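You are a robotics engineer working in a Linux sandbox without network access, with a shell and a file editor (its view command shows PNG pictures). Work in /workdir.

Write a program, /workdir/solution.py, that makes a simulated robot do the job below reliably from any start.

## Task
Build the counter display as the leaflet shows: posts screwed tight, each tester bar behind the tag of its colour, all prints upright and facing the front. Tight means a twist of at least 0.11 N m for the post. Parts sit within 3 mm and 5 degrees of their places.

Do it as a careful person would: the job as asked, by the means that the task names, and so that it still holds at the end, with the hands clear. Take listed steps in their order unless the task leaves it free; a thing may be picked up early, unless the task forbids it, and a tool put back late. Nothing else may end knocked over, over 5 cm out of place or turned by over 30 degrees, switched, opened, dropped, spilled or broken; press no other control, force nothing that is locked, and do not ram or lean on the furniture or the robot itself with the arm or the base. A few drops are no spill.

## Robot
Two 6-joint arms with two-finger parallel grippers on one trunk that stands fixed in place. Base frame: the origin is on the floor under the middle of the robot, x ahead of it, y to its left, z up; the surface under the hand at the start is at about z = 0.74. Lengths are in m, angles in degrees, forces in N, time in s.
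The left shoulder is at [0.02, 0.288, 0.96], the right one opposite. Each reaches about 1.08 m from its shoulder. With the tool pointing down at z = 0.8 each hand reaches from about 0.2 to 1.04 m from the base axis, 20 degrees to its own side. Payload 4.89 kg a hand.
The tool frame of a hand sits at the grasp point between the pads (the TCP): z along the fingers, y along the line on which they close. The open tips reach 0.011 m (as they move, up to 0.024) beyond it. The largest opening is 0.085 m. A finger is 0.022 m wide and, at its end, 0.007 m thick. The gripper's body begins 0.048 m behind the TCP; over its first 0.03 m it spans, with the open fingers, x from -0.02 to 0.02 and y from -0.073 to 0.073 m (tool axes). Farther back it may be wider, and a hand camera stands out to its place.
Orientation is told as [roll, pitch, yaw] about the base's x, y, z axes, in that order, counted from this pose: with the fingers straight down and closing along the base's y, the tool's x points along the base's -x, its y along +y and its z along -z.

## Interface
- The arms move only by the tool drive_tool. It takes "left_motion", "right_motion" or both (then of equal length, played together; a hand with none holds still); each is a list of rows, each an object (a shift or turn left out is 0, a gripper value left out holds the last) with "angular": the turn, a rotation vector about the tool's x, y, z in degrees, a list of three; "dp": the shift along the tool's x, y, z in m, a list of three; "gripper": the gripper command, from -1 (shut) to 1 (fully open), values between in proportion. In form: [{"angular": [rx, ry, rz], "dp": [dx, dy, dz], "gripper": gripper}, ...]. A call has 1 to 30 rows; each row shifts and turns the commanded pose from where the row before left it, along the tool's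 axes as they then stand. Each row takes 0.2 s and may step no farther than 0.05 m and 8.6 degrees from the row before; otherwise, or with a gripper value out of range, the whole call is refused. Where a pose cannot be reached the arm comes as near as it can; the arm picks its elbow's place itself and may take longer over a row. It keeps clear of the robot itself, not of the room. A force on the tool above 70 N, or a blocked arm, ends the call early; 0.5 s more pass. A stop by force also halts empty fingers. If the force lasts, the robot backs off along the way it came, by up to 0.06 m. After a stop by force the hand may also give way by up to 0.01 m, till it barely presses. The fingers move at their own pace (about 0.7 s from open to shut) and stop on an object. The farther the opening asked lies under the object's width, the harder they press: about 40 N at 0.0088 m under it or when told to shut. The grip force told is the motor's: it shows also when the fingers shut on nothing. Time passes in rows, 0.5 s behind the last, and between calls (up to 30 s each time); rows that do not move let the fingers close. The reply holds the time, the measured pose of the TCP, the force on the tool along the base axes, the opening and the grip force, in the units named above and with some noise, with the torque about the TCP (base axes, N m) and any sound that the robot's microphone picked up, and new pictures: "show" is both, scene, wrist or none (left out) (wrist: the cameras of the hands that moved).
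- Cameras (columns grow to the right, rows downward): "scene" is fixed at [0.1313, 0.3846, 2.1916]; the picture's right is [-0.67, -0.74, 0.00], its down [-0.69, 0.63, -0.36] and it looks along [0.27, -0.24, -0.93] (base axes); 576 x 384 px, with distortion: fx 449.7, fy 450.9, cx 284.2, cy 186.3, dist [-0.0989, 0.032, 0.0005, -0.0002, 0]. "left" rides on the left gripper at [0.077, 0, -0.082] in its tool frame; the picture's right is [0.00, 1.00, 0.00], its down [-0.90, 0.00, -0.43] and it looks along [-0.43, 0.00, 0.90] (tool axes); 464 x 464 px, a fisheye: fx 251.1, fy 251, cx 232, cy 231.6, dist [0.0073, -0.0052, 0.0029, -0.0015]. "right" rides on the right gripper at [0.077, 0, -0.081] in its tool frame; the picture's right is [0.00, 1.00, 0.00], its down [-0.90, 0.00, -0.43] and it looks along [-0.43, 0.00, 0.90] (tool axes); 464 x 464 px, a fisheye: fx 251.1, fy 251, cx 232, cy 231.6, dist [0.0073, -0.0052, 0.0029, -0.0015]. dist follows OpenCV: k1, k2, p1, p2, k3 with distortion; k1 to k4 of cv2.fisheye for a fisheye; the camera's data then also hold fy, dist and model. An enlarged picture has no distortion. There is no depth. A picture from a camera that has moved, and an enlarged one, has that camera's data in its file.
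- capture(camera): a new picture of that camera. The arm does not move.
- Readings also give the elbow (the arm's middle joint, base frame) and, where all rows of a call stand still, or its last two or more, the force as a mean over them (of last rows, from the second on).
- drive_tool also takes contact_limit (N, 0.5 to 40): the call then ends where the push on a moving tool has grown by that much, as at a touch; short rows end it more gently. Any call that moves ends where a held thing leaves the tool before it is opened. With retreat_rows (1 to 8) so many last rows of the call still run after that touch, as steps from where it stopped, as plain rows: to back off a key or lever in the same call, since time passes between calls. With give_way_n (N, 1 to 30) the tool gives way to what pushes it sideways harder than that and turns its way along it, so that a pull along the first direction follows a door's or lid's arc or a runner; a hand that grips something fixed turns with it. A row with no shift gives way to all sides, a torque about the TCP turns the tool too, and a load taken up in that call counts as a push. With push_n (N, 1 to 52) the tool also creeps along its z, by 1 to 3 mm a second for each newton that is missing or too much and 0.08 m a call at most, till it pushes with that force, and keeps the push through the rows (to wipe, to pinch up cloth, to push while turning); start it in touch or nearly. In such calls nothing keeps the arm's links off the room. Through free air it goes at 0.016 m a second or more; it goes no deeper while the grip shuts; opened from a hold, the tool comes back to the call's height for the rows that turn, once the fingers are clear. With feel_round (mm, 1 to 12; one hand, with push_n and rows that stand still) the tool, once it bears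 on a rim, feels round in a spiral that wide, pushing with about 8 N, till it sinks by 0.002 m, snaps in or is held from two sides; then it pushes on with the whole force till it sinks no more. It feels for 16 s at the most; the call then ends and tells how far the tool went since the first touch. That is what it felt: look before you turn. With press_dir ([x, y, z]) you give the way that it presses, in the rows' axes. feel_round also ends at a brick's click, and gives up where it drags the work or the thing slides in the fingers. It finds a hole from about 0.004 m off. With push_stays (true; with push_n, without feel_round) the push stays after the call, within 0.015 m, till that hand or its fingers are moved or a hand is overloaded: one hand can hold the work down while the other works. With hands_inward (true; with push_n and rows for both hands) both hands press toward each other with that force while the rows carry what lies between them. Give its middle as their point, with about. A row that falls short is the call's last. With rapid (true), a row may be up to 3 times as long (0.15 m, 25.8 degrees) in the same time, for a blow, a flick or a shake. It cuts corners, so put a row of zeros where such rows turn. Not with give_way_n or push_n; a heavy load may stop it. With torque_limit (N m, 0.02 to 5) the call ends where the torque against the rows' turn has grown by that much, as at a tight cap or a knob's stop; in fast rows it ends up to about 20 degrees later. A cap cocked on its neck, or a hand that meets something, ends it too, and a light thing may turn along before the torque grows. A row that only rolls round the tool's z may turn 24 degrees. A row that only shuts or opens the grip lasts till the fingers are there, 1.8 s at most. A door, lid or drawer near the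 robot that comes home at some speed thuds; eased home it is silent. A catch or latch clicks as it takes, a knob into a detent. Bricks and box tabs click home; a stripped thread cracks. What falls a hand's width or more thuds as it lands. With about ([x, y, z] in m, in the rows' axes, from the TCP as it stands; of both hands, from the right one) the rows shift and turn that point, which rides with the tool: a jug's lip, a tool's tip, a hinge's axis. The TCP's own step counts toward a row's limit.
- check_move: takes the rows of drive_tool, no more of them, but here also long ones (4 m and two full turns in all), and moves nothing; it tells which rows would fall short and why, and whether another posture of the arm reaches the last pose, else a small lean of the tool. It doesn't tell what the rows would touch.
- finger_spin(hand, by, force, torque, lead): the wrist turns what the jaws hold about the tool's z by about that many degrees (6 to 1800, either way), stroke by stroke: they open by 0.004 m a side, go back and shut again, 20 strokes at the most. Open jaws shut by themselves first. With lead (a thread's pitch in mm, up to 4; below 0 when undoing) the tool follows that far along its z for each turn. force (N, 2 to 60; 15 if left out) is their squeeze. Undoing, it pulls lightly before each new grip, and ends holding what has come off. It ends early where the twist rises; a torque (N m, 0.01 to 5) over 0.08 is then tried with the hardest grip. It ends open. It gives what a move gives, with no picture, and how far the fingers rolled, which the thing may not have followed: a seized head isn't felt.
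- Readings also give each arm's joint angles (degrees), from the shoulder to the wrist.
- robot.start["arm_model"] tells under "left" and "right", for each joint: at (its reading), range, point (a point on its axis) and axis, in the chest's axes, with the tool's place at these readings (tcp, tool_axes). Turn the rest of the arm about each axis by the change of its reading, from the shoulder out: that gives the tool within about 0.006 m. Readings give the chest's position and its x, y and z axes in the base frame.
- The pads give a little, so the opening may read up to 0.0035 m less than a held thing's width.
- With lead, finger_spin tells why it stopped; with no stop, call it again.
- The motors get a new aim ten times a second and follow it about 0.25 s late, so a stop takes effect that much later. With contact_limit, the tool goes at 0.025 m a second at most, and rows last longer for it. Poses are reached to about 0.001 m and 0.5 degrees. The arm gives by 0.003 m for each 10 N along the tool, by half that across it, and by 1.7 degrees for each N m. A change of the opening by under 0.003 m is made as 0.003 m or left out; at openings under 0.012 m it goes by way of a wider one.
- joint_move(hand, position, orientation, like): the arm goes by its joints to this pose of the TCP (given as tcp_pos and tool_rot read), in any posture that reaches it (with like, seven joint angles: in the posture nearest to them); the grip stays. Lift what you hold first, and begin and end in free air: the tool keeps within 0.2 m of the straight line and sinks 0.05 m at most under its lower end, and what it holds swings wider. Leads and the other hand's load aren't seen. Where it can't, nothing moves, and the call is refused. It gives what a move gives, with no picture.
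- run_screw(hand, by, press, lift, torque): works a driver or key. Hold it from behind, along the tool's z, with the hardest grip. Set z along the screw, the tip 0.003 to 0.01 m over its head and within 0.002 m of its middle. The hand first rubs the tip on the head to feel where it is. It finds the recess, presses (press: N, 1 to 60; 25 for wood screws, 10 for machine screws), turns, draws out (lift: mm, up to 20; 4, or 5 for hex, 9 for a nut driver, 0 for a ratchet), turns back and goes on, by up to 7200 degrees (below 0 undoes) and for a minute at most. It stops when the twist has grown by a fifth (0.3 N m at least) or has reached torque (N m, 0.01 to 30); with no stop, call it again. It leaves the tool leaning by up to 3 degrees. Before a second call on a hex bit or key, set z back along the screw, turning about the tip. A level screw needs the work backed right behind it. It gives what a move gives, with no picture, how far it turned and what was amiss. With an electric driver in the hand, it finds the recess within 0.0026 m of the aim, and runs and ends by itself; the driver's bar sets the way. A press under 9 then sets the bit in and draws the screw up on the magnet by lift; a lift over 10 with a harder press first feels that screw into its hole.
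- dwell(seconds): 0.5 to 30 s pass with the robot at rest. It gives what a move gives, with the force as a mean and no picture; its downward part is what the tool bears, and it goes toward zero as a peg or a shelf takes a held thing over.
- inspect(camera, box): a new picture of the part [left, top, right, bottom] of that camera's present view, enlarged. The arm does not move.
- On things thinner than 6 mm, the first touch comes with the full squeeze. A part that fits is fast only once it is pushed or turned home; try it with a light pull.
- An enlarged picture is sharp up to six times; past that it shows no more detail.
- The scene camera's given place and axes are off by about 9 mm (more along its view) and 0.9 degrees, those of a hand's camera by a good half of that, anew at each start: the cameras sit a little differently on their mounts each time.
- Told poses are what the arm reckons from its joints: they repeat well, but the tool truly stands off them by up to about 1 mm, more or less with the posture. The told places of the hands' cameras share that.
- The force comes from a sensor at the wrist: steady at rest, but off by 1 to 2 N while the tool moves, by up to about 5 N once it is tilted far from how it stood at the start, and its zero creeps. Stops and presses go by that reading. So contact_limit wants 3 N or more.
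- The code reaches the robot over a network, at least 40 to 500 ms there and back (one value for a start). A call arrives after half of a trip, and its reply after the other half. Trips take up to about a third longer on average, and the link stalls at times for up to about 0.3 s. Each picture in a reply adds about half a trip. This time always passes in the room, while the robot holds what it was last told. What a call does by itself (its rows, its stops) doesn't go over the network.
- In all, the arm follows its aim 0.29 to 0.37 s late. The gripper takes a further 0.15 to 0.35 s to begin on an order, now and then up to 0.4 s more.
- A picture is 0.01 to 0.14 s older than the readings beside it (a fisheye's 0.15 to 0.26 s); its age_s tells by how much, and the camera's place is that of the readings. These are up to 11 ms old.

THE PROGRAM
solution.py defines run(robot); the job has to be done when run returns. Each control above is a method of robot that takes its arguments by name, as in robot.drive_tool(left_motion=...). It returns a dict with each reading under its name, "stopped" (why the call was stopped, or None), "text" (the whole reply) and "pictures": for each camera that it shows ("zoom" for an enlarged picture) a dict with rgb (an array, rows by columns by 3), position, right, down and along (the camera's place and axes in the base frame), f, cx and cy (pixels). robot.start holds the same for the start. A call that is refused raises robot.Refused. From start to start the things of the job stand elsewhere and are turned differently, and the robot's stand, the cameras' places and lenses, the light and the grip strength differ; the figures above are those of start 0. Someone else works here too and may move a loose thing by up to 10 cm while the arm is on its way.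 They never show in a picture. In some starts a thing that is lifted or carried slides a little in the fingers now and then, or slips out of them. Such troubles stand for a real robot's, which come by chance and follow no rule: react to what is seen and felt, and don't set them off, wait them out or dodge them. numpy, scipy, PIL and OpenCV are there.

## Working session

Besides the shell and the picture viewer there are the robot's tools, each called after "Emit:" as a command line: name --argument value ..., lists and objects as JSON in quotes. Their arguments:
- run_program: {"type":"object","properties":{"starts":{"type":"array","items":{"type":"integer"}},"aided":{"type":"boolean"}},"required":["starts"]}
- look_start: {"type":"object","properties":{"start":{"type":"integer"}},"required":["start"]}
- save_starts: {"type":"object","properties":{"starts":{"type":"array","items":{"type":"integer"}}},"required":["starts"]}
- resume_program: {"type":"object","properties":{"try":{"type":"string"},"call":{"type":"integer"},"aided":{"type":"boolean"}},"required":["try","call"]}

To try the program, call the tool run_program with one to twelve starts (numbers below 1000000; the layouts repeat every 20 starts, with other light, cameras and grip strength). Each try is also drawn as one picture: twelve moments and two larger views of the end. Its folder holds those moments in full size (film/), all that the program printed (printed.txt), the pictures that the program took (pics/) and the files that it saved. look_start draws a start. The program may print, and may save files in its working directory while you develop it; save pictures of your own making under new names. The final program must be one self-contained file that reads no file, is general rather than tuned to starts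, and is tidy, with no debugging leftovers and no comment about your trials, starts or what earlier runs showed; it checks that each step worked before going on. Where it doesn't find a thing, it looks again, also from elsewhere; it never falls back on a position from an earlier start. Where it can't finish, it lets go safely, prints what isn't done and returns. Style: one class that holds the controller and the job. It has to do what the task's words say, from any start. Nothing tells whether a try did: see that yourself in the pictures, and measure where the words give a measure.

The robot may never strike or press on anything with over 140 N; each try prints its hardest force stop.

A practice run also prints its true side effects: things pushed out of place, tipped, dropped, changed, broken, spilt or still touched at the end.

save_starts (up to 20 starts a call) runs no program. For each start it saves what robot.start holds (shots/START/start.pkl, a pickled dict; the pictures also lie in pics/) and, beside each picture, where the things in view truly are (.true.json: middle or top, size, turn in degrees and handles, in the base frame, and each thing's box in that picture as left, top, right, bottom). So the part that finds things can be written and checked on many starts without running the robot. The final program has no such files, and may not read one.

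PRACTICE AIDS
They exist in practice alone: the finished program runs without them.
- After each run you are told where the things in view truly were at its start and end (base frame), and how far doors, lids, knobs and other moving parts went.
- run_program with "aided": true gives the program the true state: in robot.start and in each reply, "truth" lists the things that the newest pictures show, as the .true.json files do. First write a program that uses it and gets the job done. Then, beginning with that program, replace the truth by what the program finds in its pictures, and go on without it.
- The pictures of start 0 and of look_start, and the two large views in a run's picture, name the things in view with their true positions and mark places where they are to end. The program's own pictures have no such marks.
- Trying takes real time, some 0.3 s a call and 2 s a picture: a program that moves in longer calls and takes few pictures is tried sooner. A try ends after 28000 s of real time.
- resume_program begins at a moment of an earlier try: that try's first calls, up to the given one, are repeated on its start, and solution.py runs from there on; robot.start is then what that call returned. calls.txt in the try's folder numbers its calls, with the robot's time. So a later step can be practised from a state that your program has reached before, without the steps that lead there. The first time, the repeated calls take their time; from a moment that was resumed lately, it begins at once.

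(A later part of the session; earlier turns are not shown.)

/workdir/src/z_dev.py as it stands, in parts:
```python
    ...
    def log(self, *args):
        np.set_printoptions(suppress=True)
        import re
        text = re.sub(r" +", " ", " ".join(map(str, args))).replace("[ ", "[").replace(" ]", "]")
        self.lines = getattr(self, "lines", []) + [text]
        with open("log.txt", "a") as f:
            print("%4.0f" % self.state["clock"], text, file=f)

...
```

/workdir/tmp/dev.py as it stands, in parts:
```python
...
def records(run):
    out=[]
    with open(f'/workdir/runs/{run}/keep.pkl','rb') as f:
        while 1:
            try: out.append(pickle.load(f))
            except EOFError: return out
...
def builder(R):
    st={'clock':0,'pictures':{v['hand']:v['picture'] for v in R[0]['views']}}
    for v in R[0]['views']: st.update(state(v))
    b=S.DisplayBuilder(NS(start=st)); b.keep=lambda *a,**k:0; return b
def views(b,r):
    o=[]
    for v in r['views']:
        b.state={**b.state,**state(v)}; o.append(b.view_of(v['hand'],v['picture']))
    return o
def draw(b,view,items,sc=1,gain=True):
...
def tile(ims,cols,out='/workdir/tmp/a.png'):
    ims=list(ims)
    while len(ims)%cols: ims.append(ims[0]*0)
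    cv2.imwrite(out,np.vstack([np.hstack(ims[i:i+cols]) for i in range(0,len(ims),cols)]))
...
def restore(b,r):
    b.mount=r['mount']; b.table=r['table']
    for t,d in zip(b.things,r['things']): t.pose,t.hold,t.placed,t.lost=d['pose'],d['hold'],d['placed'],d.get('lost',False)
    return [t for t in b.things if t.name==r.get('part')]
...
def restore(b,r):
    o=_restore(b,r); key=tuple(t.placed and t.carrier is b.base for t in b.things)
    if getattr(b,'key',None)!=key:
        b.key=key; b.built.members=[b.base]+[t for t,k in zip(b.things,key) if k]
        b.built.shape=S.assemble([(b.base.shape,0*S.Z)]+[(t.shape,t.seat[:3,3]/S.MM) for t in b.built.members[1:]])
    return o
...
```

Emit:
run_program --starts '[80,82,84,85,86,88,89,91,96,97,98,99]' --aided true

```text
start 80: the program ran to its end; ended at 2498 s after 500 calls; force stops 0; side effects: none; picture: runs/027_start80/film.png
truly, at the start (base frame, m): stepped cheek middle [0.558, 0.281, 0.801], turned -91.0 degrees; stepped cheek middle [0.557, 0.234, 0.801], turned -91.0 degrees; display shelf middle [0.512, 0.472, 0.757], turned -176.0 degrees; tester soap bar middle [0.501, -0.224, 0.78], turned -89.0 degrees; scent tag middle [0.614, -0.324, 0.763], turned -89.0 degrees; tester soap bar middle [0.613, -0.223, 0.78], turned -89.0 degrees; scent tag middle [0.502, -0.325, 0.763], turned -89.0 degrees; display shelf middle [0.56, 0.355, 0.757], turned -1.0 degrees; tester soap bar middle [0.557, -0.224, 0.78], turned -89.0 degrees; scent tag middle [0.446, -0.326, 0.763], turned -89.0 degrees; tester soap bar middle [0.445, -0.225, 0.78], turned -89.0 degrees; scent tag middle [0.558, -0.325, 0.763], turned -89.0 degrees; header sign middle [0.787, -0.341, 0.785], turned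 -102.0 degrees; post middle [0.462, -0.393, 0.851], turned 91.0 degrees; post middle [0.542, -0.392, 0.851], turned 91.0 degrees; display base middle [0.593, 0.03, 0.756], turned -90.0 degrees
truly, at the end (base frame, m): stepped cheek middle [0.571, -0.106, 0.797], turned -90.0 degrees; stepped cheek middle [0.571, 0.166, 0.797], turned -90.0 degrees; display shelf middle [0.607, 0.03, 0.843], turned -90.0 degrees; tester soap bar middle [0.501, -0.224, 0.78], turned -89.0 degrees; scent tag middle [0.547, -0.048, 0.793], turned -89.0 degrees; tester soap bar middle [0.613, -0.223, 0.78], turned -89.0 degrees; scent tag middle [0.502, -0.325, 0.763], turned -89.0 degrees; display shelf middle [0.534, 0.03, 0.783], turned -90.0 degrees; tester soap bar middle [0.557, -0.224, 0.78], turned -89.0 degrees; scent tag middle [0.446, -0.326, 0.763], turned -89.0 degrees; tester soap bar middle [0.445, -0.225, 0.78], turned -89.0 degrees; scent tag middle [0.558, -0.325, 0.763], turned -89.0 degrees; header sign middle [0.787, -0.341, 0.785], turned -102.0 degrees; post middle [0.675, -0.08, 0.861], turned 66.0 degrees; post middle [0.675, 0.14, 0.861], turned 154.0 degrees; shelf board middle [0.56, 0.349, 0.75], turned -91.0 degrees
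Stopped: the mint tag is nowhere to be seen. Not done: mint tag, rose tag, charcoal tag, oat tag, mint bar, rose bar, charcoal bar, oat bar, header
cpu 1402 pecks 18  !stop right stopped in row 17 (right hand): the held thing left the tool [-0.017 0.074 -0.062] [0.006 -0. -0.001] [0.5306, 0.0193, 0.9098] [-0.3, 0.7, 90.4]  TROUBLE the mint tag has left the fingers  TROUBLE no hand can take the mint tag to its place  TROUBLE no hand can take the mint tag to its place  TROUBLE no hand can take the mint tag to its place  TROUBLE the mint tag is nowhere to be seen

start 82: the program ran to its end; ended at 1279 s after 403 calls; force stops 0; side effects: none; picture: runs/027_start82/film.png
truly, at the start (base frame, m): stepped cheek middle [0.657, 0.226, 0.801], turned -88.0 degrees; stepped cheek middle [0.659, 0.179, 0.801], turned -88.0 degrees; display shelf middle [0.605, 0.409, 0.757], turned -13.0 degrees; tester soap bar middle [0.599, -0.272, 0.78], turned -89.0 degrees; scent tag middle [0.713, -0.371, 0.763], turned -89.0 degrees; tester soap bar middle [0.711, -0.27, 0.78], turned -89.0 degrees; scent tag middle [0.601, -0.373, 0.763], turned -89.0 degrees; display shelf middle [0.655, 0.3, 0.757], turned 2.0 degrees; tester soap bar middle [0.655, -0.271, 0.78], turned -89.0 degrees; scent tag middle [0.545, -0.374, 0.763], turned -89.0 degrees; tester soap bar middle [0.543, -0.273, 0.78], turned -89.0 degrees; scent tag middle [0.657, -0.372, 0.763], turned -89.0 degrees; header sign middle [0.84, -0.301, 0.792], turned -44.0 degrees; post middle [0.562, -0.441, 0.851], turned 91.0 degrees; post middle [0.642, -0.439, 0.851], turned 91.0 degrees; goods board middle [0.659, -0.331, 0.751], turned -89.0 degrees
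truly, at the end (base frame, m): stepped cheek middle [0.67, -0.156, 0.797], turned -90.0 degrees; stepped cheek middle [0.671, 0.116, 0.797], turned -90.0 degrees; display shelf middle [0.706, -0.02, 0.843], turned -90.0 degrees; tester soap bar middle [0.646, 0.043, 0.81], turned -90.0 degrees; scent tag middle [0.615, 0.044, 0.794], turned -91.0 degrees; tester soap bar middle [0.645, -0.086, 0.81], turned -90.0 degrees; scent tag middle [0.614, -0.084, 0.794], turned -91.0 degrees; display shelf middle [0.634, -0.02, 0.783], turned -90.0 degrees; tester soap bar middle [0.717, 0.045, 0.87], turned -90.0 degrees; scent tag middle [0.686, 0.044, 0.854], turned -90.0 degrees; tester soap bar middle [0.717, -0.084, 0.87], turned -90.0 degrees; scent tag middle [0.686, -0.084, 0.854], turned -91.0 degrees; header sign middle [0.775, -0.02, 0.994], turned -90.0 degrees; post middle [0.775, -0.13, 0.861], turned 67.0 degrees; post middle [0.775, 0.09, 0.861], turned 68.0 degrees; room door lever middle [0.114, 0.622, 1.021], turned to -0.0 degrees (shut 0.0, open 40.0)
truly, parts that move: room door lever turns from 0 (shut) to 40 (open) degrees: -0 at the start, -0 to -0 on the way, -0 at the end
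cpu 413 pecks 27  TROUBLE the cheek doesn't sit in its place

start 84: the program ran to its end; ended at 1959 s after 521 calls; force stops 0; side effects: none; picture: runs/027_start84/film.png
truly, at the start (base frame, m): stepped cheek middle [0.565, 0.234, 0.801], turned -93.0 degrees; stepped cheek middle [0.562, 0.187, 0.801], turned -93.0 degrees; display shelf middle [0.59, 0.387, 0.757], turned -1.0 degrees; tester soap bar middle [0.499, -0.275, 0.78], turned -90.0 degrees; scent tag middle [0.611, -0.376, 0.763], turned -90.0 degrees; tester soap bar middle [0.611, -0.275, 0.78], turned -90.0 degrees; scent tag middle [0.499, -0.376, 0.763], turned -90.0 degrees; display shelf middle [0.426, 0.198, 0.757], turned -93.0 degrees; tester soap bar middle [0.555, -0.275, 0.78], turned -90.0 degrees; scent tag middle [0.443, -0.376, 0.763], turned -90.0 degrees; tester soap bar middle [0.443, -0.275, 0.78], turned -90.0 degrees; scent tag middle [0.555, -0.376, 0.763], turned -90.0 degrees; header sign middle [0.768, -0.362, 0.791], turned -168.0 degrees; post middle [0.458, -0.443, 0.851], turned 90.0 degrees; post middle [0.538, -0.443, 0.851], turned 90.0 degrees; display base middle [0.593, -0.02, 0.756], turned -90.0 degrees
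truly, at the end (base frame, m): stepped cheek middle [0.569, -0.157, 0.797], turned -90.0 degrees; stepped cheek middle [0.571, 0.115, 0.797], turned -90.0 degrees; display shelf middle [0.606, -0.022, 0.843], turned -90.0 degrees; tester soap bar middle [0.545, 0.042, 0.81], turned -90.0 degrees; scent tag middle [0.513, 0.042, 0.794], turned -91.0 degrees; tester soap bar middle [0.543, -0.085, 0.81], turned -90.0 degrees; scent tag middle [0.512, -0.086, 0.794], turned -91.0 degrees; display shelf middle [0.533, -0.022, 0.783], turned -91.0 degrees; tester soap bar middle [0.617, 0.042, 0.87], turned -90.0 degrees; scent tag middle [0.586, 0.042, 0.854], turned -91.0 degrees; tester soap bar middle [0.616, -0.086, 0.87], turned -91.0 degrees; scent tag middle [0.585, -0.086, 0.854], turned -91.0 degrees; header sign middle [0.674, -0.021, 0.994], turned -90.0 degrees; post middle [0.673, -0.132, 0.861], turned 69.0 degrees; post middle [0.674, 0.088, 0.861], turned 95.0 degrees; shelf board middle [0.568, 0.302, 0.75], turned -93.0 degrees
cpu 788 pecks 32  TROUBLE the right hand met something on its way to the mint tag

start 85: the program ran to its end; ended at 1407 s after 400 calls; force stops 0; side effects: none; picture: runs/027_start85/film.png
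truly, at the start (base frame, m): stepped cheek middle [0.694, 0.261, 0.801], turned -87.0 degrees; stepped cheek middle [0.696, 0.214, 0.801], turned -87.0 degrees; display shelf middle [0.685, 0.423, 0.757], turned 3.0 degrees; tester soap bar middle [0.649, -0.275, 0.78], turned -90.0 degrees; scent tag middle [0.761, -0.376, 0.763], turned -90.0 degrees; tester soap bar middle [0.761, -0.275, 0.78], turned -90.0 degrees; scent tag middle [0.649, -0.376, 0.763], turned -90.0 degrees; display shelf middle [0.69, 0.335, 0.757], turned 3.0 degrees; tester soap bar middle [0.705, -0.275, 0.78], turned -90.0 degrees; scent tag middle [0.593, -0.376, 0.763], turned -90.0 degrees; tester soap bar middle [0.593, -0.275, 0.78], turned -90.0 degrees; scent tag middle [0.705, -0.376, 0.763], turned -90.0 degrees; header sign middle [0.941, -0.301, 0.785], turned -93.0 degrees; post middle [0.608, -0.443, 0.851], turned 90.0 degrees; post middle [0.688, -0.443, 0.851], turned 90.0 degrees; shelf board middle [0.69, 0.329, 0.75], turned -87.0 degrees
truly, at the end (base frame, m): stepped cheek middle [0.721, -0.156, 0.797], turned -90.0 degrees; stepped cheek middle [0.722, 0.116, 0.797], turned -90.0 degrees; display shelf middle [0.757, -0.021, 0.843], turned -90.0 degrees; tester soap bar middle [0.696, 0.043, 0.81], turned -90.0 degrees; scent tag middle [0.665, 0.043, 0.794], turned -90.0 degrees; tester soap bar middle [0.695, -0.086, 0.81], turned -90.0 degrees; scent tag middle [0.664, -0.085, 0.794], turned -90.0 degrees; display shelf middle [0.684, -0.021, 0.783], turned -90.0 degrees; tester soap bar middle [0.769, 0.042, 0.87], turned -90.0 degrees; scent tag middle [0.738, 0.043, 0.854], turned -90.0 degrees; tester soap bar middle [0.768, -0.085, 0.87], turned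 -90.0 degrees; scent tag middle [0.736, -0.085, 0.854], turned -90.0 degrees; header sign middle [0.825, -0.021, 0.994], turned -90.0 degrees; post middle [0.824, -0.13, 0.861], turned 67.0 degrees; post middle [0.825, 0.09, 0.861], turned 69.0 degrees
truly, parts that move: room door lever turns from 0 (shut) to 40 (open) degrees: -0 at the start, -0 to -0 on the way, -0 at the end
cpu 426 pecks 22  !stop right stopped in row 5 (right hand): the held thing left the tool; [0. -0.001 0.01] [-0.002 0.005 0.001] [0.7604, -0.2734, 0.8441] [-0.6, 0.3, 90.2]  TROUBLE the rose bar has left the fingers  !stop right stopped in row 10 (right hand): the held thing left the tool [-0.083 0.145 -0.011] [0. 0.002 0.023] [0.861, -0.173, 1.0759] [-0.2, -30.2, 88.5]  TROUBLE the header has left the fingers

start 86: the program ran to its end; ended at 1521 s after 425 calls; force stops 0; side effects: none; picture: runs/027_start86/film.png
truly, at the start (base frame, m): stepped cheek middle [0.569, 0.344, 0.801], turned -83.0 degrees; stepped cheek middle [0.575, 0.297, 0.801], turned -83.0 degrees; display shelf middle [0.548, 0.505, 0.757], turned 7.0 degrees; tester soap bar middle [0.502, -0.167, 0.78], turned -91.0 degrees; scent tag middle [0.613, -0.269, 0.763], turned -91.0 degrees; tester soap bar middle [0.614, -0.168, 0.78], turned -91.0 degrees; scent tag middle [0.501, -0.268, 0.763], turned -91.0 degrees; display shelf middle [0.559, 0.418, 0.757], turned 7.0 degrees; tester soap bar middle [0.558, -0.168, 0.78], turned -91.0 degrees; scent tag middle [0.445, -0.268, 0.763], turned -91.0 degrees; tester soap bar middle [0.446, -0.167, 0.78], turned -91.0 degrees; scent tag middle [0.557, -0.269, 0.763], turned -91.0 degrees; header sign middle [0.773, -0.176, 0.791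], turned -155.0 degrees; post middle [0.46, -0.335, 0.851], turned 89.0 degrees; post middle [0.54, -0.336, 0.851], turned 89.0 degrees; display base middle [0.593, 0.08, 0.756], turned -90.0 degrees
truly, at the end (base frame, m): stepped cheek middle [0.57, -0.057, 0.797], turned -90.0 degrees; stepped cheek middle [0.57, 0.215, 0.797], turned -90.0 degrees; display shelf middle [0.606, 0.078, 0.843], turned -90.0 degrees; tester soap bar middle [0.544, 0.142, 0.81], turned -90.0 degrees; scent tag middle [0.513, 0.142, 0.794], turned -90.0 degrees; tester soap bar middle [0.545, 0.013, 0.81], turned -90.0 degrees; scent tag middle [0.513, 0.014, 0.794], turned -90.0 degrees; display shelf middle [0.533, 0.078, 0.783], turned -90.0 degrees; tester soap bar middle [0.618, 0.14, 0.87], turned -90.0 degrees; scent tag middle [0.586, 0.142, 0.854], turned -90.0 degrees; tester soap bar middle [0.617, 0.014, 0.87], turned -90.0 degrees; scent tag middle [0.586, 0.014, 0.854], turned -91.0 degrees; header sign middle [0.673, 0.079, 0.994], turned -90.0 degrees; post middle [0.674, -0.031, 0.861], turned 96.0 degrees; post middle [0.674, 0.189, 0.861], turned 94.0 degrees; shelf board middle [0.56, 0.412, 0.75], turned -83.0 degrees
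cpu 449 pecks 27  !stop left stopped in row 7 (left hand): the held thing left the tool; [-0. -0. 0.003] [-0.006 0.002 -0.] [0.5599, 0.4189, 0.7996] [0.8, -0.2, 6.3]  TROUBLE the shelf has left the fingers  !stop left stopped in row 3 (left hand): the held thing left the tool; [0.058 0.309 -0.018] [0.007 -0.006 0.028] [0.5589, -0.1685, 0.9585] [-0.2, 0.1, -91.3]  TROUBLE the charcoal bar has left the fingers

start 88: the program ran to its end; ended at 1625 s after 420 calls; force stops 0; side effects: none; picture: runs/027_start88/film.png
truly, at the start (base frame, m): stepped cheek middle [0.653, 0.318, 0.801], turned -92.0 degrees; stepped cheek middle [0.652, 0.271, 0.801], turned -92.0 degrees; display shelf middle [0.658, 0.48, 0.757], turned -2.0 degrees; tester soap bar middle [0.599, -0.175, 0.78], turned -90.0 degrees; scent tag middle [0.711, -0.276, 0.763], turned -90.0 degrees; tester soap bar middle [0.711, -0.175, 0.78], turned -90.0 degrees; scent tag middle [0.599, -0.276, 0.763], turned -90.0 degrees; display shelf middle [0.655, 0.392, 0.757], turned -2.0 degrees; tester soap bar middle [0.655, -0.175, 0.78], turned -90.0 degrees; scent tag middle [0.543, -0.276, 0.763], turned -90.0 degrees; tester soap bar middle [0.543, -0.175, 0.78], turned -90.0 degrees; scent tag middle [0.655, -0.276, 0.763], turned -90.0 degrees; header sign middle [0.896, -0.258, 0.749], turned 95.0 degrees; post middle [0.558, -0.343, 0.851], turned 90.0 degrees; post middle [0.638, -0.343, 0.851], turned 90.0 degrees; teal t-shirt middle [0.822, -0.548, 0.775], its own corners (two of the hem, then the upper outer ends) [[0.847, -0.608, 0.741], [0.8, -0.558, 0.741], [0.833, -0.443, 0.741], [0.861, -0.524, 0.741]], the middle of its top edge [0.843, -0.533, 0.817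], 17% lying open
truly, at the end (base frame, m): stepped cheek middle [0.671, -0.057, 0.797], turned -90.0 degrees; stepped cheek middle [0.669, 0.215, 0.797], turned -90.0 degrees; display shelf middle [0.706, 0.079, 0.843], turned -89.0 degrees; tester soap bar middle [0.599, -0.175, 0.78], turned -90.0 degrees; scent tag middle [0.614, 0.142, 0.794], turned -90.0 degrees; tester soap bar middle [0.711, -0.175, 0.78], turned -90.0 degrees; scent tag middle [0.614, 0.014, 0.794], turned -90.0 degrees; display shelf middle [0.634, 0.078, 0.783], turned -90.0 degrees; tester soap bar middle [0.655, -0.175, 0.78], turned -90.0 degrees; scent tag middle [0.685, 0.142, 0.854], turned -90.0 degrees; tester soap bar middle [0.543, -0.175, 0.78], turned -90.0 degrees; scent tag middle [0.695, 0.029, 0.855], turned -49.0 degrees; header sign middle [0.896, -0.258, 0.749], turned 95.0 degrees; post middle [0.775, -0.03, 0.861], turned 100.0 degrees; post middle [0.774, 0.19, 0.861], turned 101.0 degrees
Stopped: the jaws didn't close on the oat tag. Not done: oat tag, mint bar, rose bar, charcoal bar, oat bar, header
cpu 709 pecks 12  TROUBLE the oat tag doesn't sit in its place  TROUBLE no hand can take the oat tag to its place  TROUBLE no hand can take the oat tag to its place  TROUBLE the left hand met something on its way to the oat tag  TROUBLE the jaws didn't close on the oat tag

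start 89: the program ran to its end; ended at 1243 s after 255 calls; force stops 0; side effects: none; picture: runs/027_start89/film.png
truly, at the start (base frame, m): stepped cheek middle [0.529, 0.236, 0.801], turned -92.0 degrees; stepped cheek middle [0.528, 0.189, 0.801], turned -92.0 degrees; display shelf middle [0.564, 0.426, 0.757], turned 0.0 degrees; tester soap bar middle [0.499, -0.274, 0.78], turned -90.0 degrees; scent tag middle [0.611, -0.375, 0.763], turned -90.0 degrees; tester soap bar middle [0.611, -0.274, 0.78], turned -90.0 degrees; scent tag middle [0.499, -0.375, 0.763], turned -90.0 degrees; display shelf middle [0.532, 0.31, 0.757], turned -2.0 degrees; tester soap bar middle [0.555, -0.274, 0.78], turned -90.0 degrees; scent tag middle [0.443, -0.375, 0.763], turned -90.0 degrees; tester soap bar middle [0.443, -0.274, 0.78], turned -90.0 degrees; scent tag middle [0.555, -0.375, 0.763], turned -90.0 degrees; header sign middle [0.823, -0.246, 0.785], turned 97.0 degrees; post middle [0.458, -0.442, 0.851], turned 90.0 degrees; post middle [0.538, -0.442, 0.851], turned 90.0 degrees; display base middle [0.593, -0.02, 0.756], turned -90.0 degrees
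truly, at the end (base frame, m): stepped cheek middle [0.572, -0.191, 0.793], turned -90.0 degrees; stepped cheek middle [0.57, 0.116, 0.797], turned -90.0 degrees; display shelf middle [0.564, 0.426, 0.757], turned 0.0 degrees; tester soap bar middle [0.499, -0.274, 0.78], turned -90.0 degrees; scent tag middle [0.611, -0.375, 0.763], turned -90.0 degrees; tester soap bar middle [0.611, -0.274, 0.78], turned -90.0 degrees; scent tag middle [0.499, -0.375, 0.763], turned -90.0 degrees; display shelf middle [0.532, 0.31, 0.757], turned -2.0 degrees; tester soap bar middle [0.555, -0.274, 0.78], turned -90.0 degrees; scent tag middle [0.443, -0.375, 0.763], turned -90.0 degrees; tester soap bar middle [0.443, -0.274, 0.78], turned -90.0 degrees; scent tag middle [0.555, -0.375, 0.763], turned -90.0 degrees; header sign middle [0.823, -0.246, 0.785], turned 97.0 degrees; post middle [0.458, -0.442, 0.851], turned 90.0 degrees; post middle [0.538, -0.442, 0.851], turned 90.0 degrees; shelf board middle [0.531, 0.304, 0.75], turned -92.0 degrees
Stopped: the cheek is nowhere to be seen. Not done: cheek, post, post, shelf, shelf, mint tag, rose tag, charcoal tag, oat tag, mint bar, rose bar, charcoal bar, oat bar, header
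cpu 1011 pecks 1  !stop left stopped in row 7 (left hand): the held thing left the tool; [-0. -0. -0.001] [-0.003 0. -0.003] [0.5937, -0.1549, 0.8664] [0.2, 0.2, 0.6]  TROUBLE the cheek has left the fingers  TROUBLE the cheek is nowhere to be seen  TROUBLE the cheek is nowhere to be seen

start 91: the program ran to its end; ended at 1621 s after 437 calls; force stops 0; side effects: none; picture: runs/027_start91/film.png
truly, at the start (base frame, m): stepped cheek middle [0.613, 0.299, 0.801], turned -91.0 degrees; stepped cheek middle [0.612, 0.252, 0.801], turned -91.0 degrees; display shelf middle [0.615, 0.461, 0.757], turned -1.0 degrees; tester soap bar middle [0.548, -0.223, 0.78], turned -87.0 degrees; scent tag middle [0.665, -0.318, 0.763], turned -87.0 degrees; tester soap bar middle [0.659, -0.217, 0.78], turned -87.0 degrees; scent tag middle [0.553, -0.324, 0.763], turned -87.0 degrees; display shelf middle [0.614, 0.373, 0.757], turned -1.0 degrees; tester soap bar middle [0.603, -0.22, 0.78], turned -87.0 degrees; scent tag middle [0.497, -0.327, 0.763], turned -87.0 degrees; tester soap bar middle [0.492, -0.226, 0.78], turned -87.0 degrees; scent tag middle [0.609, -0.321, 0.763], turned -87.0 degrees; header sign middle [0.767, -0.324, 0.793], turned 59.0 degrees; post middle [0.515, -0.393, 0.851], turned 93.0 degrees; post middle [0.595, -0.389, 0.851], turned 93.0 degrees; teal t-shirt middle [0.772, -0.598, 0.775], its own corners (two of the hem, then the upper outer ends) [[0.797, -0.658, 0.741], [0.75, -0.608, 0.741], [0.783, -0.493, 0.741], [0.811, -0.574, 0.741]], the middle of its top edge [0.793, -0.583, 0.817], 17% lying open
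truly, at the end (base frame, m): stepped cheek middle [0.621, -0.107, 0.797], turned -90.0 degrees; stepped cheek middle [0.621, 0.165, 0.797], turned -90.0 degrees; display shelf middle [0.657, 0.029, 0.843], turned -90.0 degrees; tester soap bar middle [0.595, 0.092, 0.811], turned -90.0 degrees; scent tag middle [0.565, 0.092, 0.794], turned -90.0 degrees; tester soap bar middle [0.595, -0.036, 0.811], turned -90.0 degrees; scent tag middle [0.565, -0.036, 0.794], turned -90.0 degrees; display shelf middle [0.585, 0.029, 0.783], turned -90.0 degrees; tester soap bar middle [0.668, 0.092, 0.87], turned -91.0 degrees; scent tag middle [0.637, 0.092, 0.854], turned -90.0 degrees; tester soap bar middle [0.668, -0.036, 0.87], turned -91.0 degrees; scent tag middle [0.637, -0.036, 0.854], turned -90.0 degrees; header sign middle [0.616, 0.024, 0.805], turned -90.0 degrees; post middle [0.725, -0.081, 0.861], turned 69.0 degrees; post middle [0.725, 0.139, 0.861], turned 68.0 degrees; shelf board middle [0.614, 0.367, 0.75], turned -91.0 degrees
Stopped: the header is nowhere to be seen. Not done: header
cpu 639 pecks 15  !stop left stopped in row 4 (left hand): the held thing left the tool; [-0.046 -0.405 -0.049] [0.003 0.007 0.026] [0.6352, 0.2977, 0.9594] [-0.1, 0.1, -1.5]  TROUBLE the cheek has left the fingers  !stop right stopped in row 11 (right hand): the held thing left the tool [0. 0. 0.001] [0.007 0.001 -0.004] [0.7228, 0.0263, 1.0754] [0.8, -1.1, -90.0]  TROUBLE the header has left the fingers  TROUBLE the header is nowhere to be seen

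start 96: the program ran to its end; ended at 1375 s after 396 calls; force stops 0; side effects: none; picture: runs/027_start96/film.png
truly, at the start (base frame, m): stepped cheek middle [0.608, 0.327, 0.801], turned -90.0 degrees; stepped cheek middle [0.608, 0.28, 0.801], turned -90.0 degrees; display shelf middle [0.591, 0.56, 0.754], turned 8.0 degrees; tester soap bar middle [0.549, -0.175, 0.78], turned -90.0 degrees; scent tag middle [0.661, -0.276, 0.763], turned -90.0 degrees; tester soap bar middle [0.661, -0.175, 0.78], turned -90.0 degrees; scent tag middle [0.549, -0.276, 0.763], turned -90.0 degrees; display shelf middle [0.6, 0.408, 0.757], turned 179.0 degrees; tester soap bar middle [0.605, -0.175, 0.78], turned -90.0 degrees; scent tag middle [0.493, -0.276, 0.763], turned -90.0 degrees; tester soap bar middle [0.493, -0.175, 0.78], turned -90.0 degrees; scent tag middle [0.605, -0.276, 0.763], turned -90.0 degrees; header sign middle [0.738, -0.235, 0.793], turned -90.0 degrees; post middle [0.508, -0.343, 0.851], turned 90.0 degrees; post middle [0.588, -0.343, 0.851], turned 90.0 degrees; goods board middle [0.608, -0.235, 0.751], turned -90.0 degrees
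truly, at the end (base frame, m): stepped cheek middle [0.62, -0.057, 0.797], turned -90.0 degrees; stepped cheek middle [0.62, 0.215, 0.797], turned -90.0 degrees; display shelf middle [0.656, 0.079, 0.843], turned -90.0 degrees; tester soap bar middle [0.595, 0.142, 0.81], turned -90.0 degrees; scent tag middle [0.564, 0.142, 0.794], turned -90.0 degrees; tester soap bar middle [0.595, 0.015, 0.81], turned -90.0 degrees; scent tag middle [0.564, 0.014, 0.794], turned -89.0 degrees; display shelf middle [0.584, 0.078, 0.783], turned -90.0 degrees; tester soap bar middle [0.667, 0.143, 0.87], turned -90.0 degrees; scent tag middle [0.636, 0.143, 0.854], turned -91.0 degrees; tester soap bar middle [0.668, 0.015, 0.87], turned -90.0 degrees; scent tag middle [0.636, 0.014, 0.854], turned -90.0 degrees; header sign middle [0.724, 0.078, 0.994], turned -90.0 degrees; post middle [0.724, -0.031, 0.861], turned 72.0 degrees; post middle [0.724, 0.189, 0.861], turned 96.0 degrees; shelf board middle [0.608, 0.395, 0.75], turned -90.0 degrees
cpu 445 pecks 16  TROUBLE the charcoal tag doesn't sit in its place  !stop right stopped in row 7 (right hand): the held thing left the tool; [0.001 -0. 0.001] [-0.002 -0.002 -0.001] [0.6588, -0.1743, 0.8539] [-0.1, 0.0, 89.6]  TROUBLE the rose bar has left the fingers

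start 97: the program ran to its end; ended at 1457 s after 436 calls; force stops 0; side effects: none; picture: runs/027_start97/film.png
truly, at the start (base frame, m): stepped cheek middle [0.633, 0.387, 0.801], turned -95.0 degrees; stepped cheek middle [0.63, 0.34, 0.801], turned -95.0 degrees; display shelf middle [0.647, 0.548, 0.757], turned -5.0 degrees; tester soap bar middle [0.599, -0.125, 0.78], turned -90.0 degrees; scent tag middle [0.711, -0.226, 0.763], turned -90.0 degrees; tester soap bar middle [0.711, -0.125, 0.78], turned -90.0 degrees; scent tag middle [0.599, -0.226, 0.763], turned -90.0 degrees; display shelf middle [0.64, 0.461, 0.757], turned -5.0 degrees; tester soap bar middle [0.655, -0.125, 0.78], turned -90.0 degrees; scent tag middle [0.543, -0.226, 0.763], turned -90.0 degrees; tester soap bar middle [0.543, -0.125, 0.78], turned -90.0 degrees; scent tag middle [0.655, -0.226, 0.763], turned -90.0 degrees; header sign middle [0.885, -0.169, 0.791], turned -155.0 degrees; post middle [0.558, -0.293, 0.851], turned 90.0 degrees; post middle [0.638, -0.293, 0.851], turned 90.0 degrees; display base middle [0.693, 0.13, 0.756], turned -90.0 degrees
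truly, at the end (base frame, m): stepped cheek middle [0.669, -0.007, 0.797], turned -90.0 degrees; stepped cheek middle [0.671, 0.265, 0.797], turned -90.0 degrees; display shelf middle [0.706, 0.128, 0.843], turned -90.0 degrees; tester soap bar middle [0.645, 0.192, 0.81], turned -90.0 degrees; scent tag middle [0.614, 0.193, 0.794], turned -91.0 degrees; tester soap bar middle [0.645, 0.063, 0.81], turned -90.0 degrees; scent tag middle [0.613, 0.064, 0.794], turned -90.0 degrees; display shelf middle [0.633, 0.128, 0.783], turned -90.0 degrees; tester soap bar middle [0.717, 0.192, 0.87], turned -90.0 degrees; scent tag middle [0.686, 0.193, 0.854], turned -90.0 degrees; tester soap bar middle [0.716, 0.064, 0.87], turned -90.0 degrees; scent tag middle [0.685, 0.064, 0.854], turned -91.0 degrees; header sign middle [0.773, 0.129, 0.994], turned -90.0 degrees; post middle [0.773, 0.018, 0.861], turned 158.0 degrees; post middle [0.775, 0.238, 0.861], turned 101.0 degrees
cpu 429 pecks 32  TROUBLE the mint tag doesn't sit in its place

start 98: the program ran to its end; ended at 1405 s after 428 calls; force stops 0; side effects: none; picture: runs/027_start98/film.png
truly, at the start (base frame, m): stepped cheek middle [0.598, 0.359, 0.801], turned -88.0 degrees; stepped cheek middle [0.6, 0.313, 0.801], turned -88.0 degrees; display shelf middle [0.592, 0.521, 0.757], turned 2.0 degrees; tester soap bar middle [0.548, -0.171, 0.78], turned -90.0 degrees; scent tag middle [0.661, -0.272, 0.763], turned -90.0 degrees; tester soap bar middle [0.66, -0.171, 0.78], turned -90.0 degrees; scent tag middle [0.549, -0.272, 0.763], turned -90.0 degrees; display shelf middle [0.595, 0.433, 0.757], turned 2.0 degrees; tester soap bar middle [0.604, -0.171, 0.78],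 turned -90.0 degrees; scent tag middle [0.493, -0.273, 0.763], turned -90.0 degrees; tester soap bar middle [0.492, -0.172, 0.78], turned -90.0 degrees; scent tag middle [0.605, -0.272, 0.763], turned -90.0 degrees; header sign middle [0.83, -0.158, 0.791], turned -9.0 degrees; post middle [0.508, -0.34, 0.851], turned 90.0 degrees; post middle [0.588, -0.339, 0.851], turned 90.0 degrees; goods board middle [0.608, -0.231, 0.751], turned -90.0 degrees
truly, at the end (base frame, m): stepped cheek middle [0.622, -0.056, 0.797], turned -90.0 degrees; stepped cheek middle [0.622, 0.216, 0.797], turned -90.0 degrees; display shelf middle [0.658, 0.081, 0.843], turned -90.0 degrees; tester soap bar middle [0.595, 0.145, 0.81], turned -90.0 degrees; scent tag middle [0.565, 0.145, 0.794], turned -90.0 degrees; tester soap bar middle [0.596, 0.016, 0.81], turned -90.0 degrees; scent tag middle [0.564, 0.017, 0.794], turned -90.0 degrees; display shelf middle [0.585, 0.081, 0.783], turned -90.0 degrees; tester soap bar middle [0.669, 0.145, 0.87], turned -90.0 degrees; scent tag middle [0.638, 0.145, 0.854], turned -91.0 degrees; tester soap bar middle [0.669, 0.017, 0.87], turned -90.0 degrees; scent tag middle [0.638, 0.017, 0.854], turned -90.0 degrees; header sign middle [0.726, 0.08, 0.994], turned -90.0 degrees; post middle [0.725, -0.03, 0.861], turned 97.0 degrees; post middle [0.726, 0.19, 0.861], turned 66.0 degrees; shelf board middle [0.595, 0.427, 0.75], turned -88.0 degrees
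cpu 462 pecks 25  TROUBLE the left hand met something on its way to the shelf  TROUBLE the left hand met something on its way to the shelf  TROUBLE the charcoal tag doesn't sit in its place  TROUBLE the left hand met something on its way to the header

start 99: the program ran to its end; ended at 1301 s after 376 calls; force stops 0; side effects: none; picture: runs/027_start99/film.png
truly, at the start (base frame, m): stepped cheek middle [0.622, 0.308, 0.801], turned -89.0 degrees; stepped cheek middle [0.623, 0.261, 0.801], turned -89.0 degrees; display shelf middle [0.618, 0.47, 0.757], turned 1.0 degrees; tester soap bar middle [0.549, -0.225, 0.78], turned -90.0 degrees; scent tag middle [0.661, -0.326, 0.763], turned -90.0 degrees; tester soap bar middle [0.661, -0.225, 0.78], turned -90.0 degrees; scent tag middle [0.549, -0.326, 0.763], turned -90.0 degrees; display shelf middle [0.62, 0.382, 0.757], turned 1.0 degrees; tester soap bar middle [0.605, -0.225, 0.78], turned -90.0 degrees; scent tag middle [0.493, -0.326, 0.763], turned -90.0 degrees; tester soap bar middle [0.493, -0.225, 0.78], turned -90.0 degrees; scent tag middle [0.605, -0.326, 0.763], turned -90.0 degrees; header sign middle [0.816, -0.23, 0.791], turned 177.0 degrees; post middle [0.508, -0.393, 0.851], turned 90.0 degrees; post middle [0.588, -0.393, 0.851], turned 90.0 degrees; display base middle [0.643, 0.03, 0.756], turned -90.0 degrees
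truly, at the end (base frame, m): stepped cheek middle [0.62, -0.107, 0.797], turned -90.0 degrees; stepped cheek middle [0.619, 0.165, 0.797], turned -90.0 degrees; display shelf middle [0.655, 0.03, 0.843], turned -90.0 degrees; tester soap bar middle [0.594, 0.092, 0.81], turned -89.0 degrees; scent tag middle [0.563, 0.093, 0.794], turned -90.0 degrees; tester soap bar middle [0.594, -0.036, 0.81], turned -90.0 degrees; scent tag middle [0.563, -0.036, 0.794], turned -90.0 degrees; display shelf middle [0.583, 0.029, 0.783], turned -90.0 degrees; tester soap bar middle [0.666, 0.094, 0.87], turned -89.0 degrees; scent tag middle [0.635, 0.093, 0.854], turned -90.0 degrees; tester soap bar middle [0.667, -0.035, 0.87], turned -90.0 degrees; scent tag middle [0.635, -0.035, 0.854], turned -90.0 degrees; header sign middle [0.723, 0.029, 0.994], turned -90.0 degrees; post middle [0.724, -0.081, 0.861], turned 64.0 degrees; post middle [0.724, 0.139, 0.861], turned 95.0 degrees; shelf board middle [0.62, 0.376, 0.75], turned -89.0 degrees
cpu 421 pecks 19  !stop right stopped in row 6 (right hand): the held thing left the tool; [-0.142 0.257 0.018] [0.039 -0.035 1.625] [0.8193, -0.2284, 1.0493] [0.0, 2.5, -3.1]  TROUBLE the header has left the fingers
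```

```bash
cd /workdir; grep -A12 -m1 "left the tool" runs/027_start80/log.txt | cut -c1-130; echo; grep -B12 -A8 -m1 "TROUBLE" runs/027_start88/log.txt | cut -c1-130; echo;  grep -B8 -A10 -m1 "TROUBLE" runs/027_start89/log.txt | cut -c1-130
```

```text
 898  !stop right stopped in row 17 (right hand): the held thing left the tool [-0.017 0.074 -0.062] [0.006 -0. -0.001] [0.5306, 0
 898  TROUBLE the mint tag has left the fingers
 922  search mint tag 0.00 
 922  search mint tag 0.00 
 922  search mint tag 0.00 
 965  search mint tag 0.00 
 965  search mint tag 0.00 
 965  search mint tag 0.00 
1015  search mint tag 0.27 [514.3 -313.7 761.8] [-0. -0. 2.5]
1049  closer mint tag 0.00 
1049  search mint tag 0.00 
1049  search mint tag 0.00 
1098  search mint tag 0.00 

 982  follow shelf 0.66 [-0.3 0.2 -0.1] [-0. -0. 0.] | err [-1.5 1.1 2.7] y-89.0 t0
 986  hold oat tag 0.55 [-0.2 -2.7 -10.6] [-1.4 0.2 -0.8] | err [-1.7 -8.3 -28.5] y-90.0 t2
 986  follow shelf 0.68 [-0.1 0. 0.4] [-0. -0. -0.] | err [-1.6 1.1 3.1] y-89.0 t0
 991  hold oat tag 0.46 [0.5 0.1 -2.8] [-0.7 0.7 -1.3] | err [-1.1 -7.9 -30.9] y-89.0 t3
 991  follow shelf 0.72 [0.2 0.1 -0.1] [0.1 0.1 -0.] | err [-1.5 1.2 3.] y-89.0 t0
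1001  peck [0. 0.] [-0.8 1.4 -6.2] [0.3, -0.1, -0.4]
1011  follow shelf 0.53 [0.1 0.5 -0.9] [0.3 0. 0.1] | err [-1.3 1.7 2.1] y-89.0 t0
1011  seated oat tag 0.21 0.27 [1. -0.9 9.4] [0.3 0.3 0.] | err [-9.6 -12.6 1.4] y-49.0 t90
1018  follow shelf 0.60 [1. -4.7 0.5] [0. 0.1 -0.1] | err [-0.3 -3. 2.6] y-89.0 t0
1018  seated oat tag 0.05 0.15 [1.6 -2.2 12.6] [-0.5 2.3 -0.2] | err [-8.7 -17.2 1.9] y-49.0 t90
1025  follow shelf 0.56 [-0.3 2.7 -0.4] [-0. -0. 0.] | err [-0.6 -0.3 2.2] y-89.0 t0
1025  seated oat tag 0.06 0.22 [-0.3 -0.4 10.3] [-0.4 -0.3 -0.] | err [-9. -14.6 1.5] y-49.0 t90
1025  TROUBLE the oat tag doesn't sit in its place
1052  search oat tag 0.00 
1052  search oat tag 0.45 [751.7 -88.8 744.7] [-69.5 69.1 69.5]
1101  closer oat tag 0.53 [714.6 -90.3 748.1] [69.2 69.3 -69.2]
1101  TROUBLE no hand can take the oat tag to its place
1123  search oat tag 0.28 [726. -161.9 762.1] [-0. -0. 178.8]
1148  closer oat tag 0.32 [726.1 -186.7 765.4] [0. 0. 179.9]
1148  search oat tag 0.41 [619.8 -164.2 744.9] [0.1 90. -0.1]
1177  closer oat tag 0.40 [619.4 -186.5 746.2] [1. 90. -1.]

 253  seated cheek 0.71 0.39 [-0. 0.7 10.4] [-0.8 -0.2 -0.3] | err [0.3 -1.3 -0.3] y-90.0 t0
 253 == cheek
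 253  plan cheek left cost 0.0 width 0.01 along [0. 0. -1.] [22. 0. 88.]
 262  follow cheek 0.58 [-1.5 0. 0.2] [0.2 0. 0.] | err [0.7 -2.4 -0.2] y-92.0 t0
 269  shut left 0.0099 29.6 [-0.5, -0.1, 0.6]
 277  hold cheek 0.60 [0.1 -0.6 0.2] [0. -0. 0.2] | err [-0.2 -2.3 -0.3] y-90.0 t0
 277  follow base 0.67 [-2.2 0.1 0.4] [-0. -0.1 0.1] | err [-1.6 -0.9 -0.2] y-90.0 t0
 282  !stop left stopped in row 7 (left hand): the held thing left the tool; [-0. -0. -0.001] [-0.003 0. -0.003] [0.5937, -0.1549,
 282  TROUBLE the cheek has left the fingers
 304  search cheek 0.24 [571.8 -183.4 799.5] [-0. 0. -3.4]
 328  closer cheek 0.18 [573.7 -250.8 800.1] [-0.1 0. 94.9]
 328  search cheek 0.00 
 372  search cheek 0.21 [566. -205.6 797.9] [-0. -0. -9.3]
 372  search cheek 0.28 [488.4 -285.5 745.] [89.8 6.4 6.4]
 412  closer cheek 0.32 [476.2 -289. 748.2] [-0.6 -126.9 127.]
 447  search cheek 0.24 [526.8 186. 804.4] [0. -0. -1.6]
 476  closer cheek 0.24 [554.6 175.8 804.6] [-0.5 -0. 178.4]
 476  search cheek 0.26 [511.8 187.9 790.1] [0. 0.1 178.]
 515  closer cheek 0.33 [544.8 187.5 796.3] [-0.2 0.2 -1.3]
```

```bash
cd /workdir/tmp; cat > t32.py <<'EOF'
from dev import *
import re
ims=[]
for run,key in (('027_start80','mint tag has left'),('027_start88',"oat tag doesn't"),('027_start89','cheek has left'),('027_start91','header has left')):
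    t=float([l for l in open(f'/workdir/runs/{run}/log.txt') if key in l][0].split()[0])
    R=records(run); b=builder(R)
    r=[r for r in R if r['name']=='over' and r['clock']>t][0]; restore(b,r); V=views(b,r)
    print(run,[(x['name'][:9],x['centre'],x['yaw'],x['tilt']) for x in r['truth'] if key.split()[-3 if 'left' in key else -2] in x['name']])
    ims+=[cv2.resize(draw(b,v,[]),(360,360)) for v in V[:3]]
tile(ims,4)
EOF
python t32.py
```

```text
027_start80 [('scent tag', [0.547, -0.048, 0.793], -89.0, 0), ('scent tag', [0.502, -0.325, 0.763], -89.0, 0), ('scent tag', [0.446, -0.326, 0.763], -89.0, 0), ('scent tag', [0.558, -0.325, 0.763], -89.0, 0)]
027_start88 [('scent tag', [0.614, 0.142, 0.794], -90.0, 0), ('scent tag', [0.614, 0.014, 0.794], -90.0, 0), ('scent tag', [0.685, 0.142, 0.854], -90.0, 0), ('scent tag', [0.695, 0.029, 0.855], -49.0, 90)]
027_start89 [('stepped c', [0.572, -0.191, 0.793], -90.0, 47), ('stepped c', [0.57, 0.116, 0.797], -90.0, 0)]
027_start91 [('header si', [0.616, 0.024, 0.805], -90.0, 180)]
```

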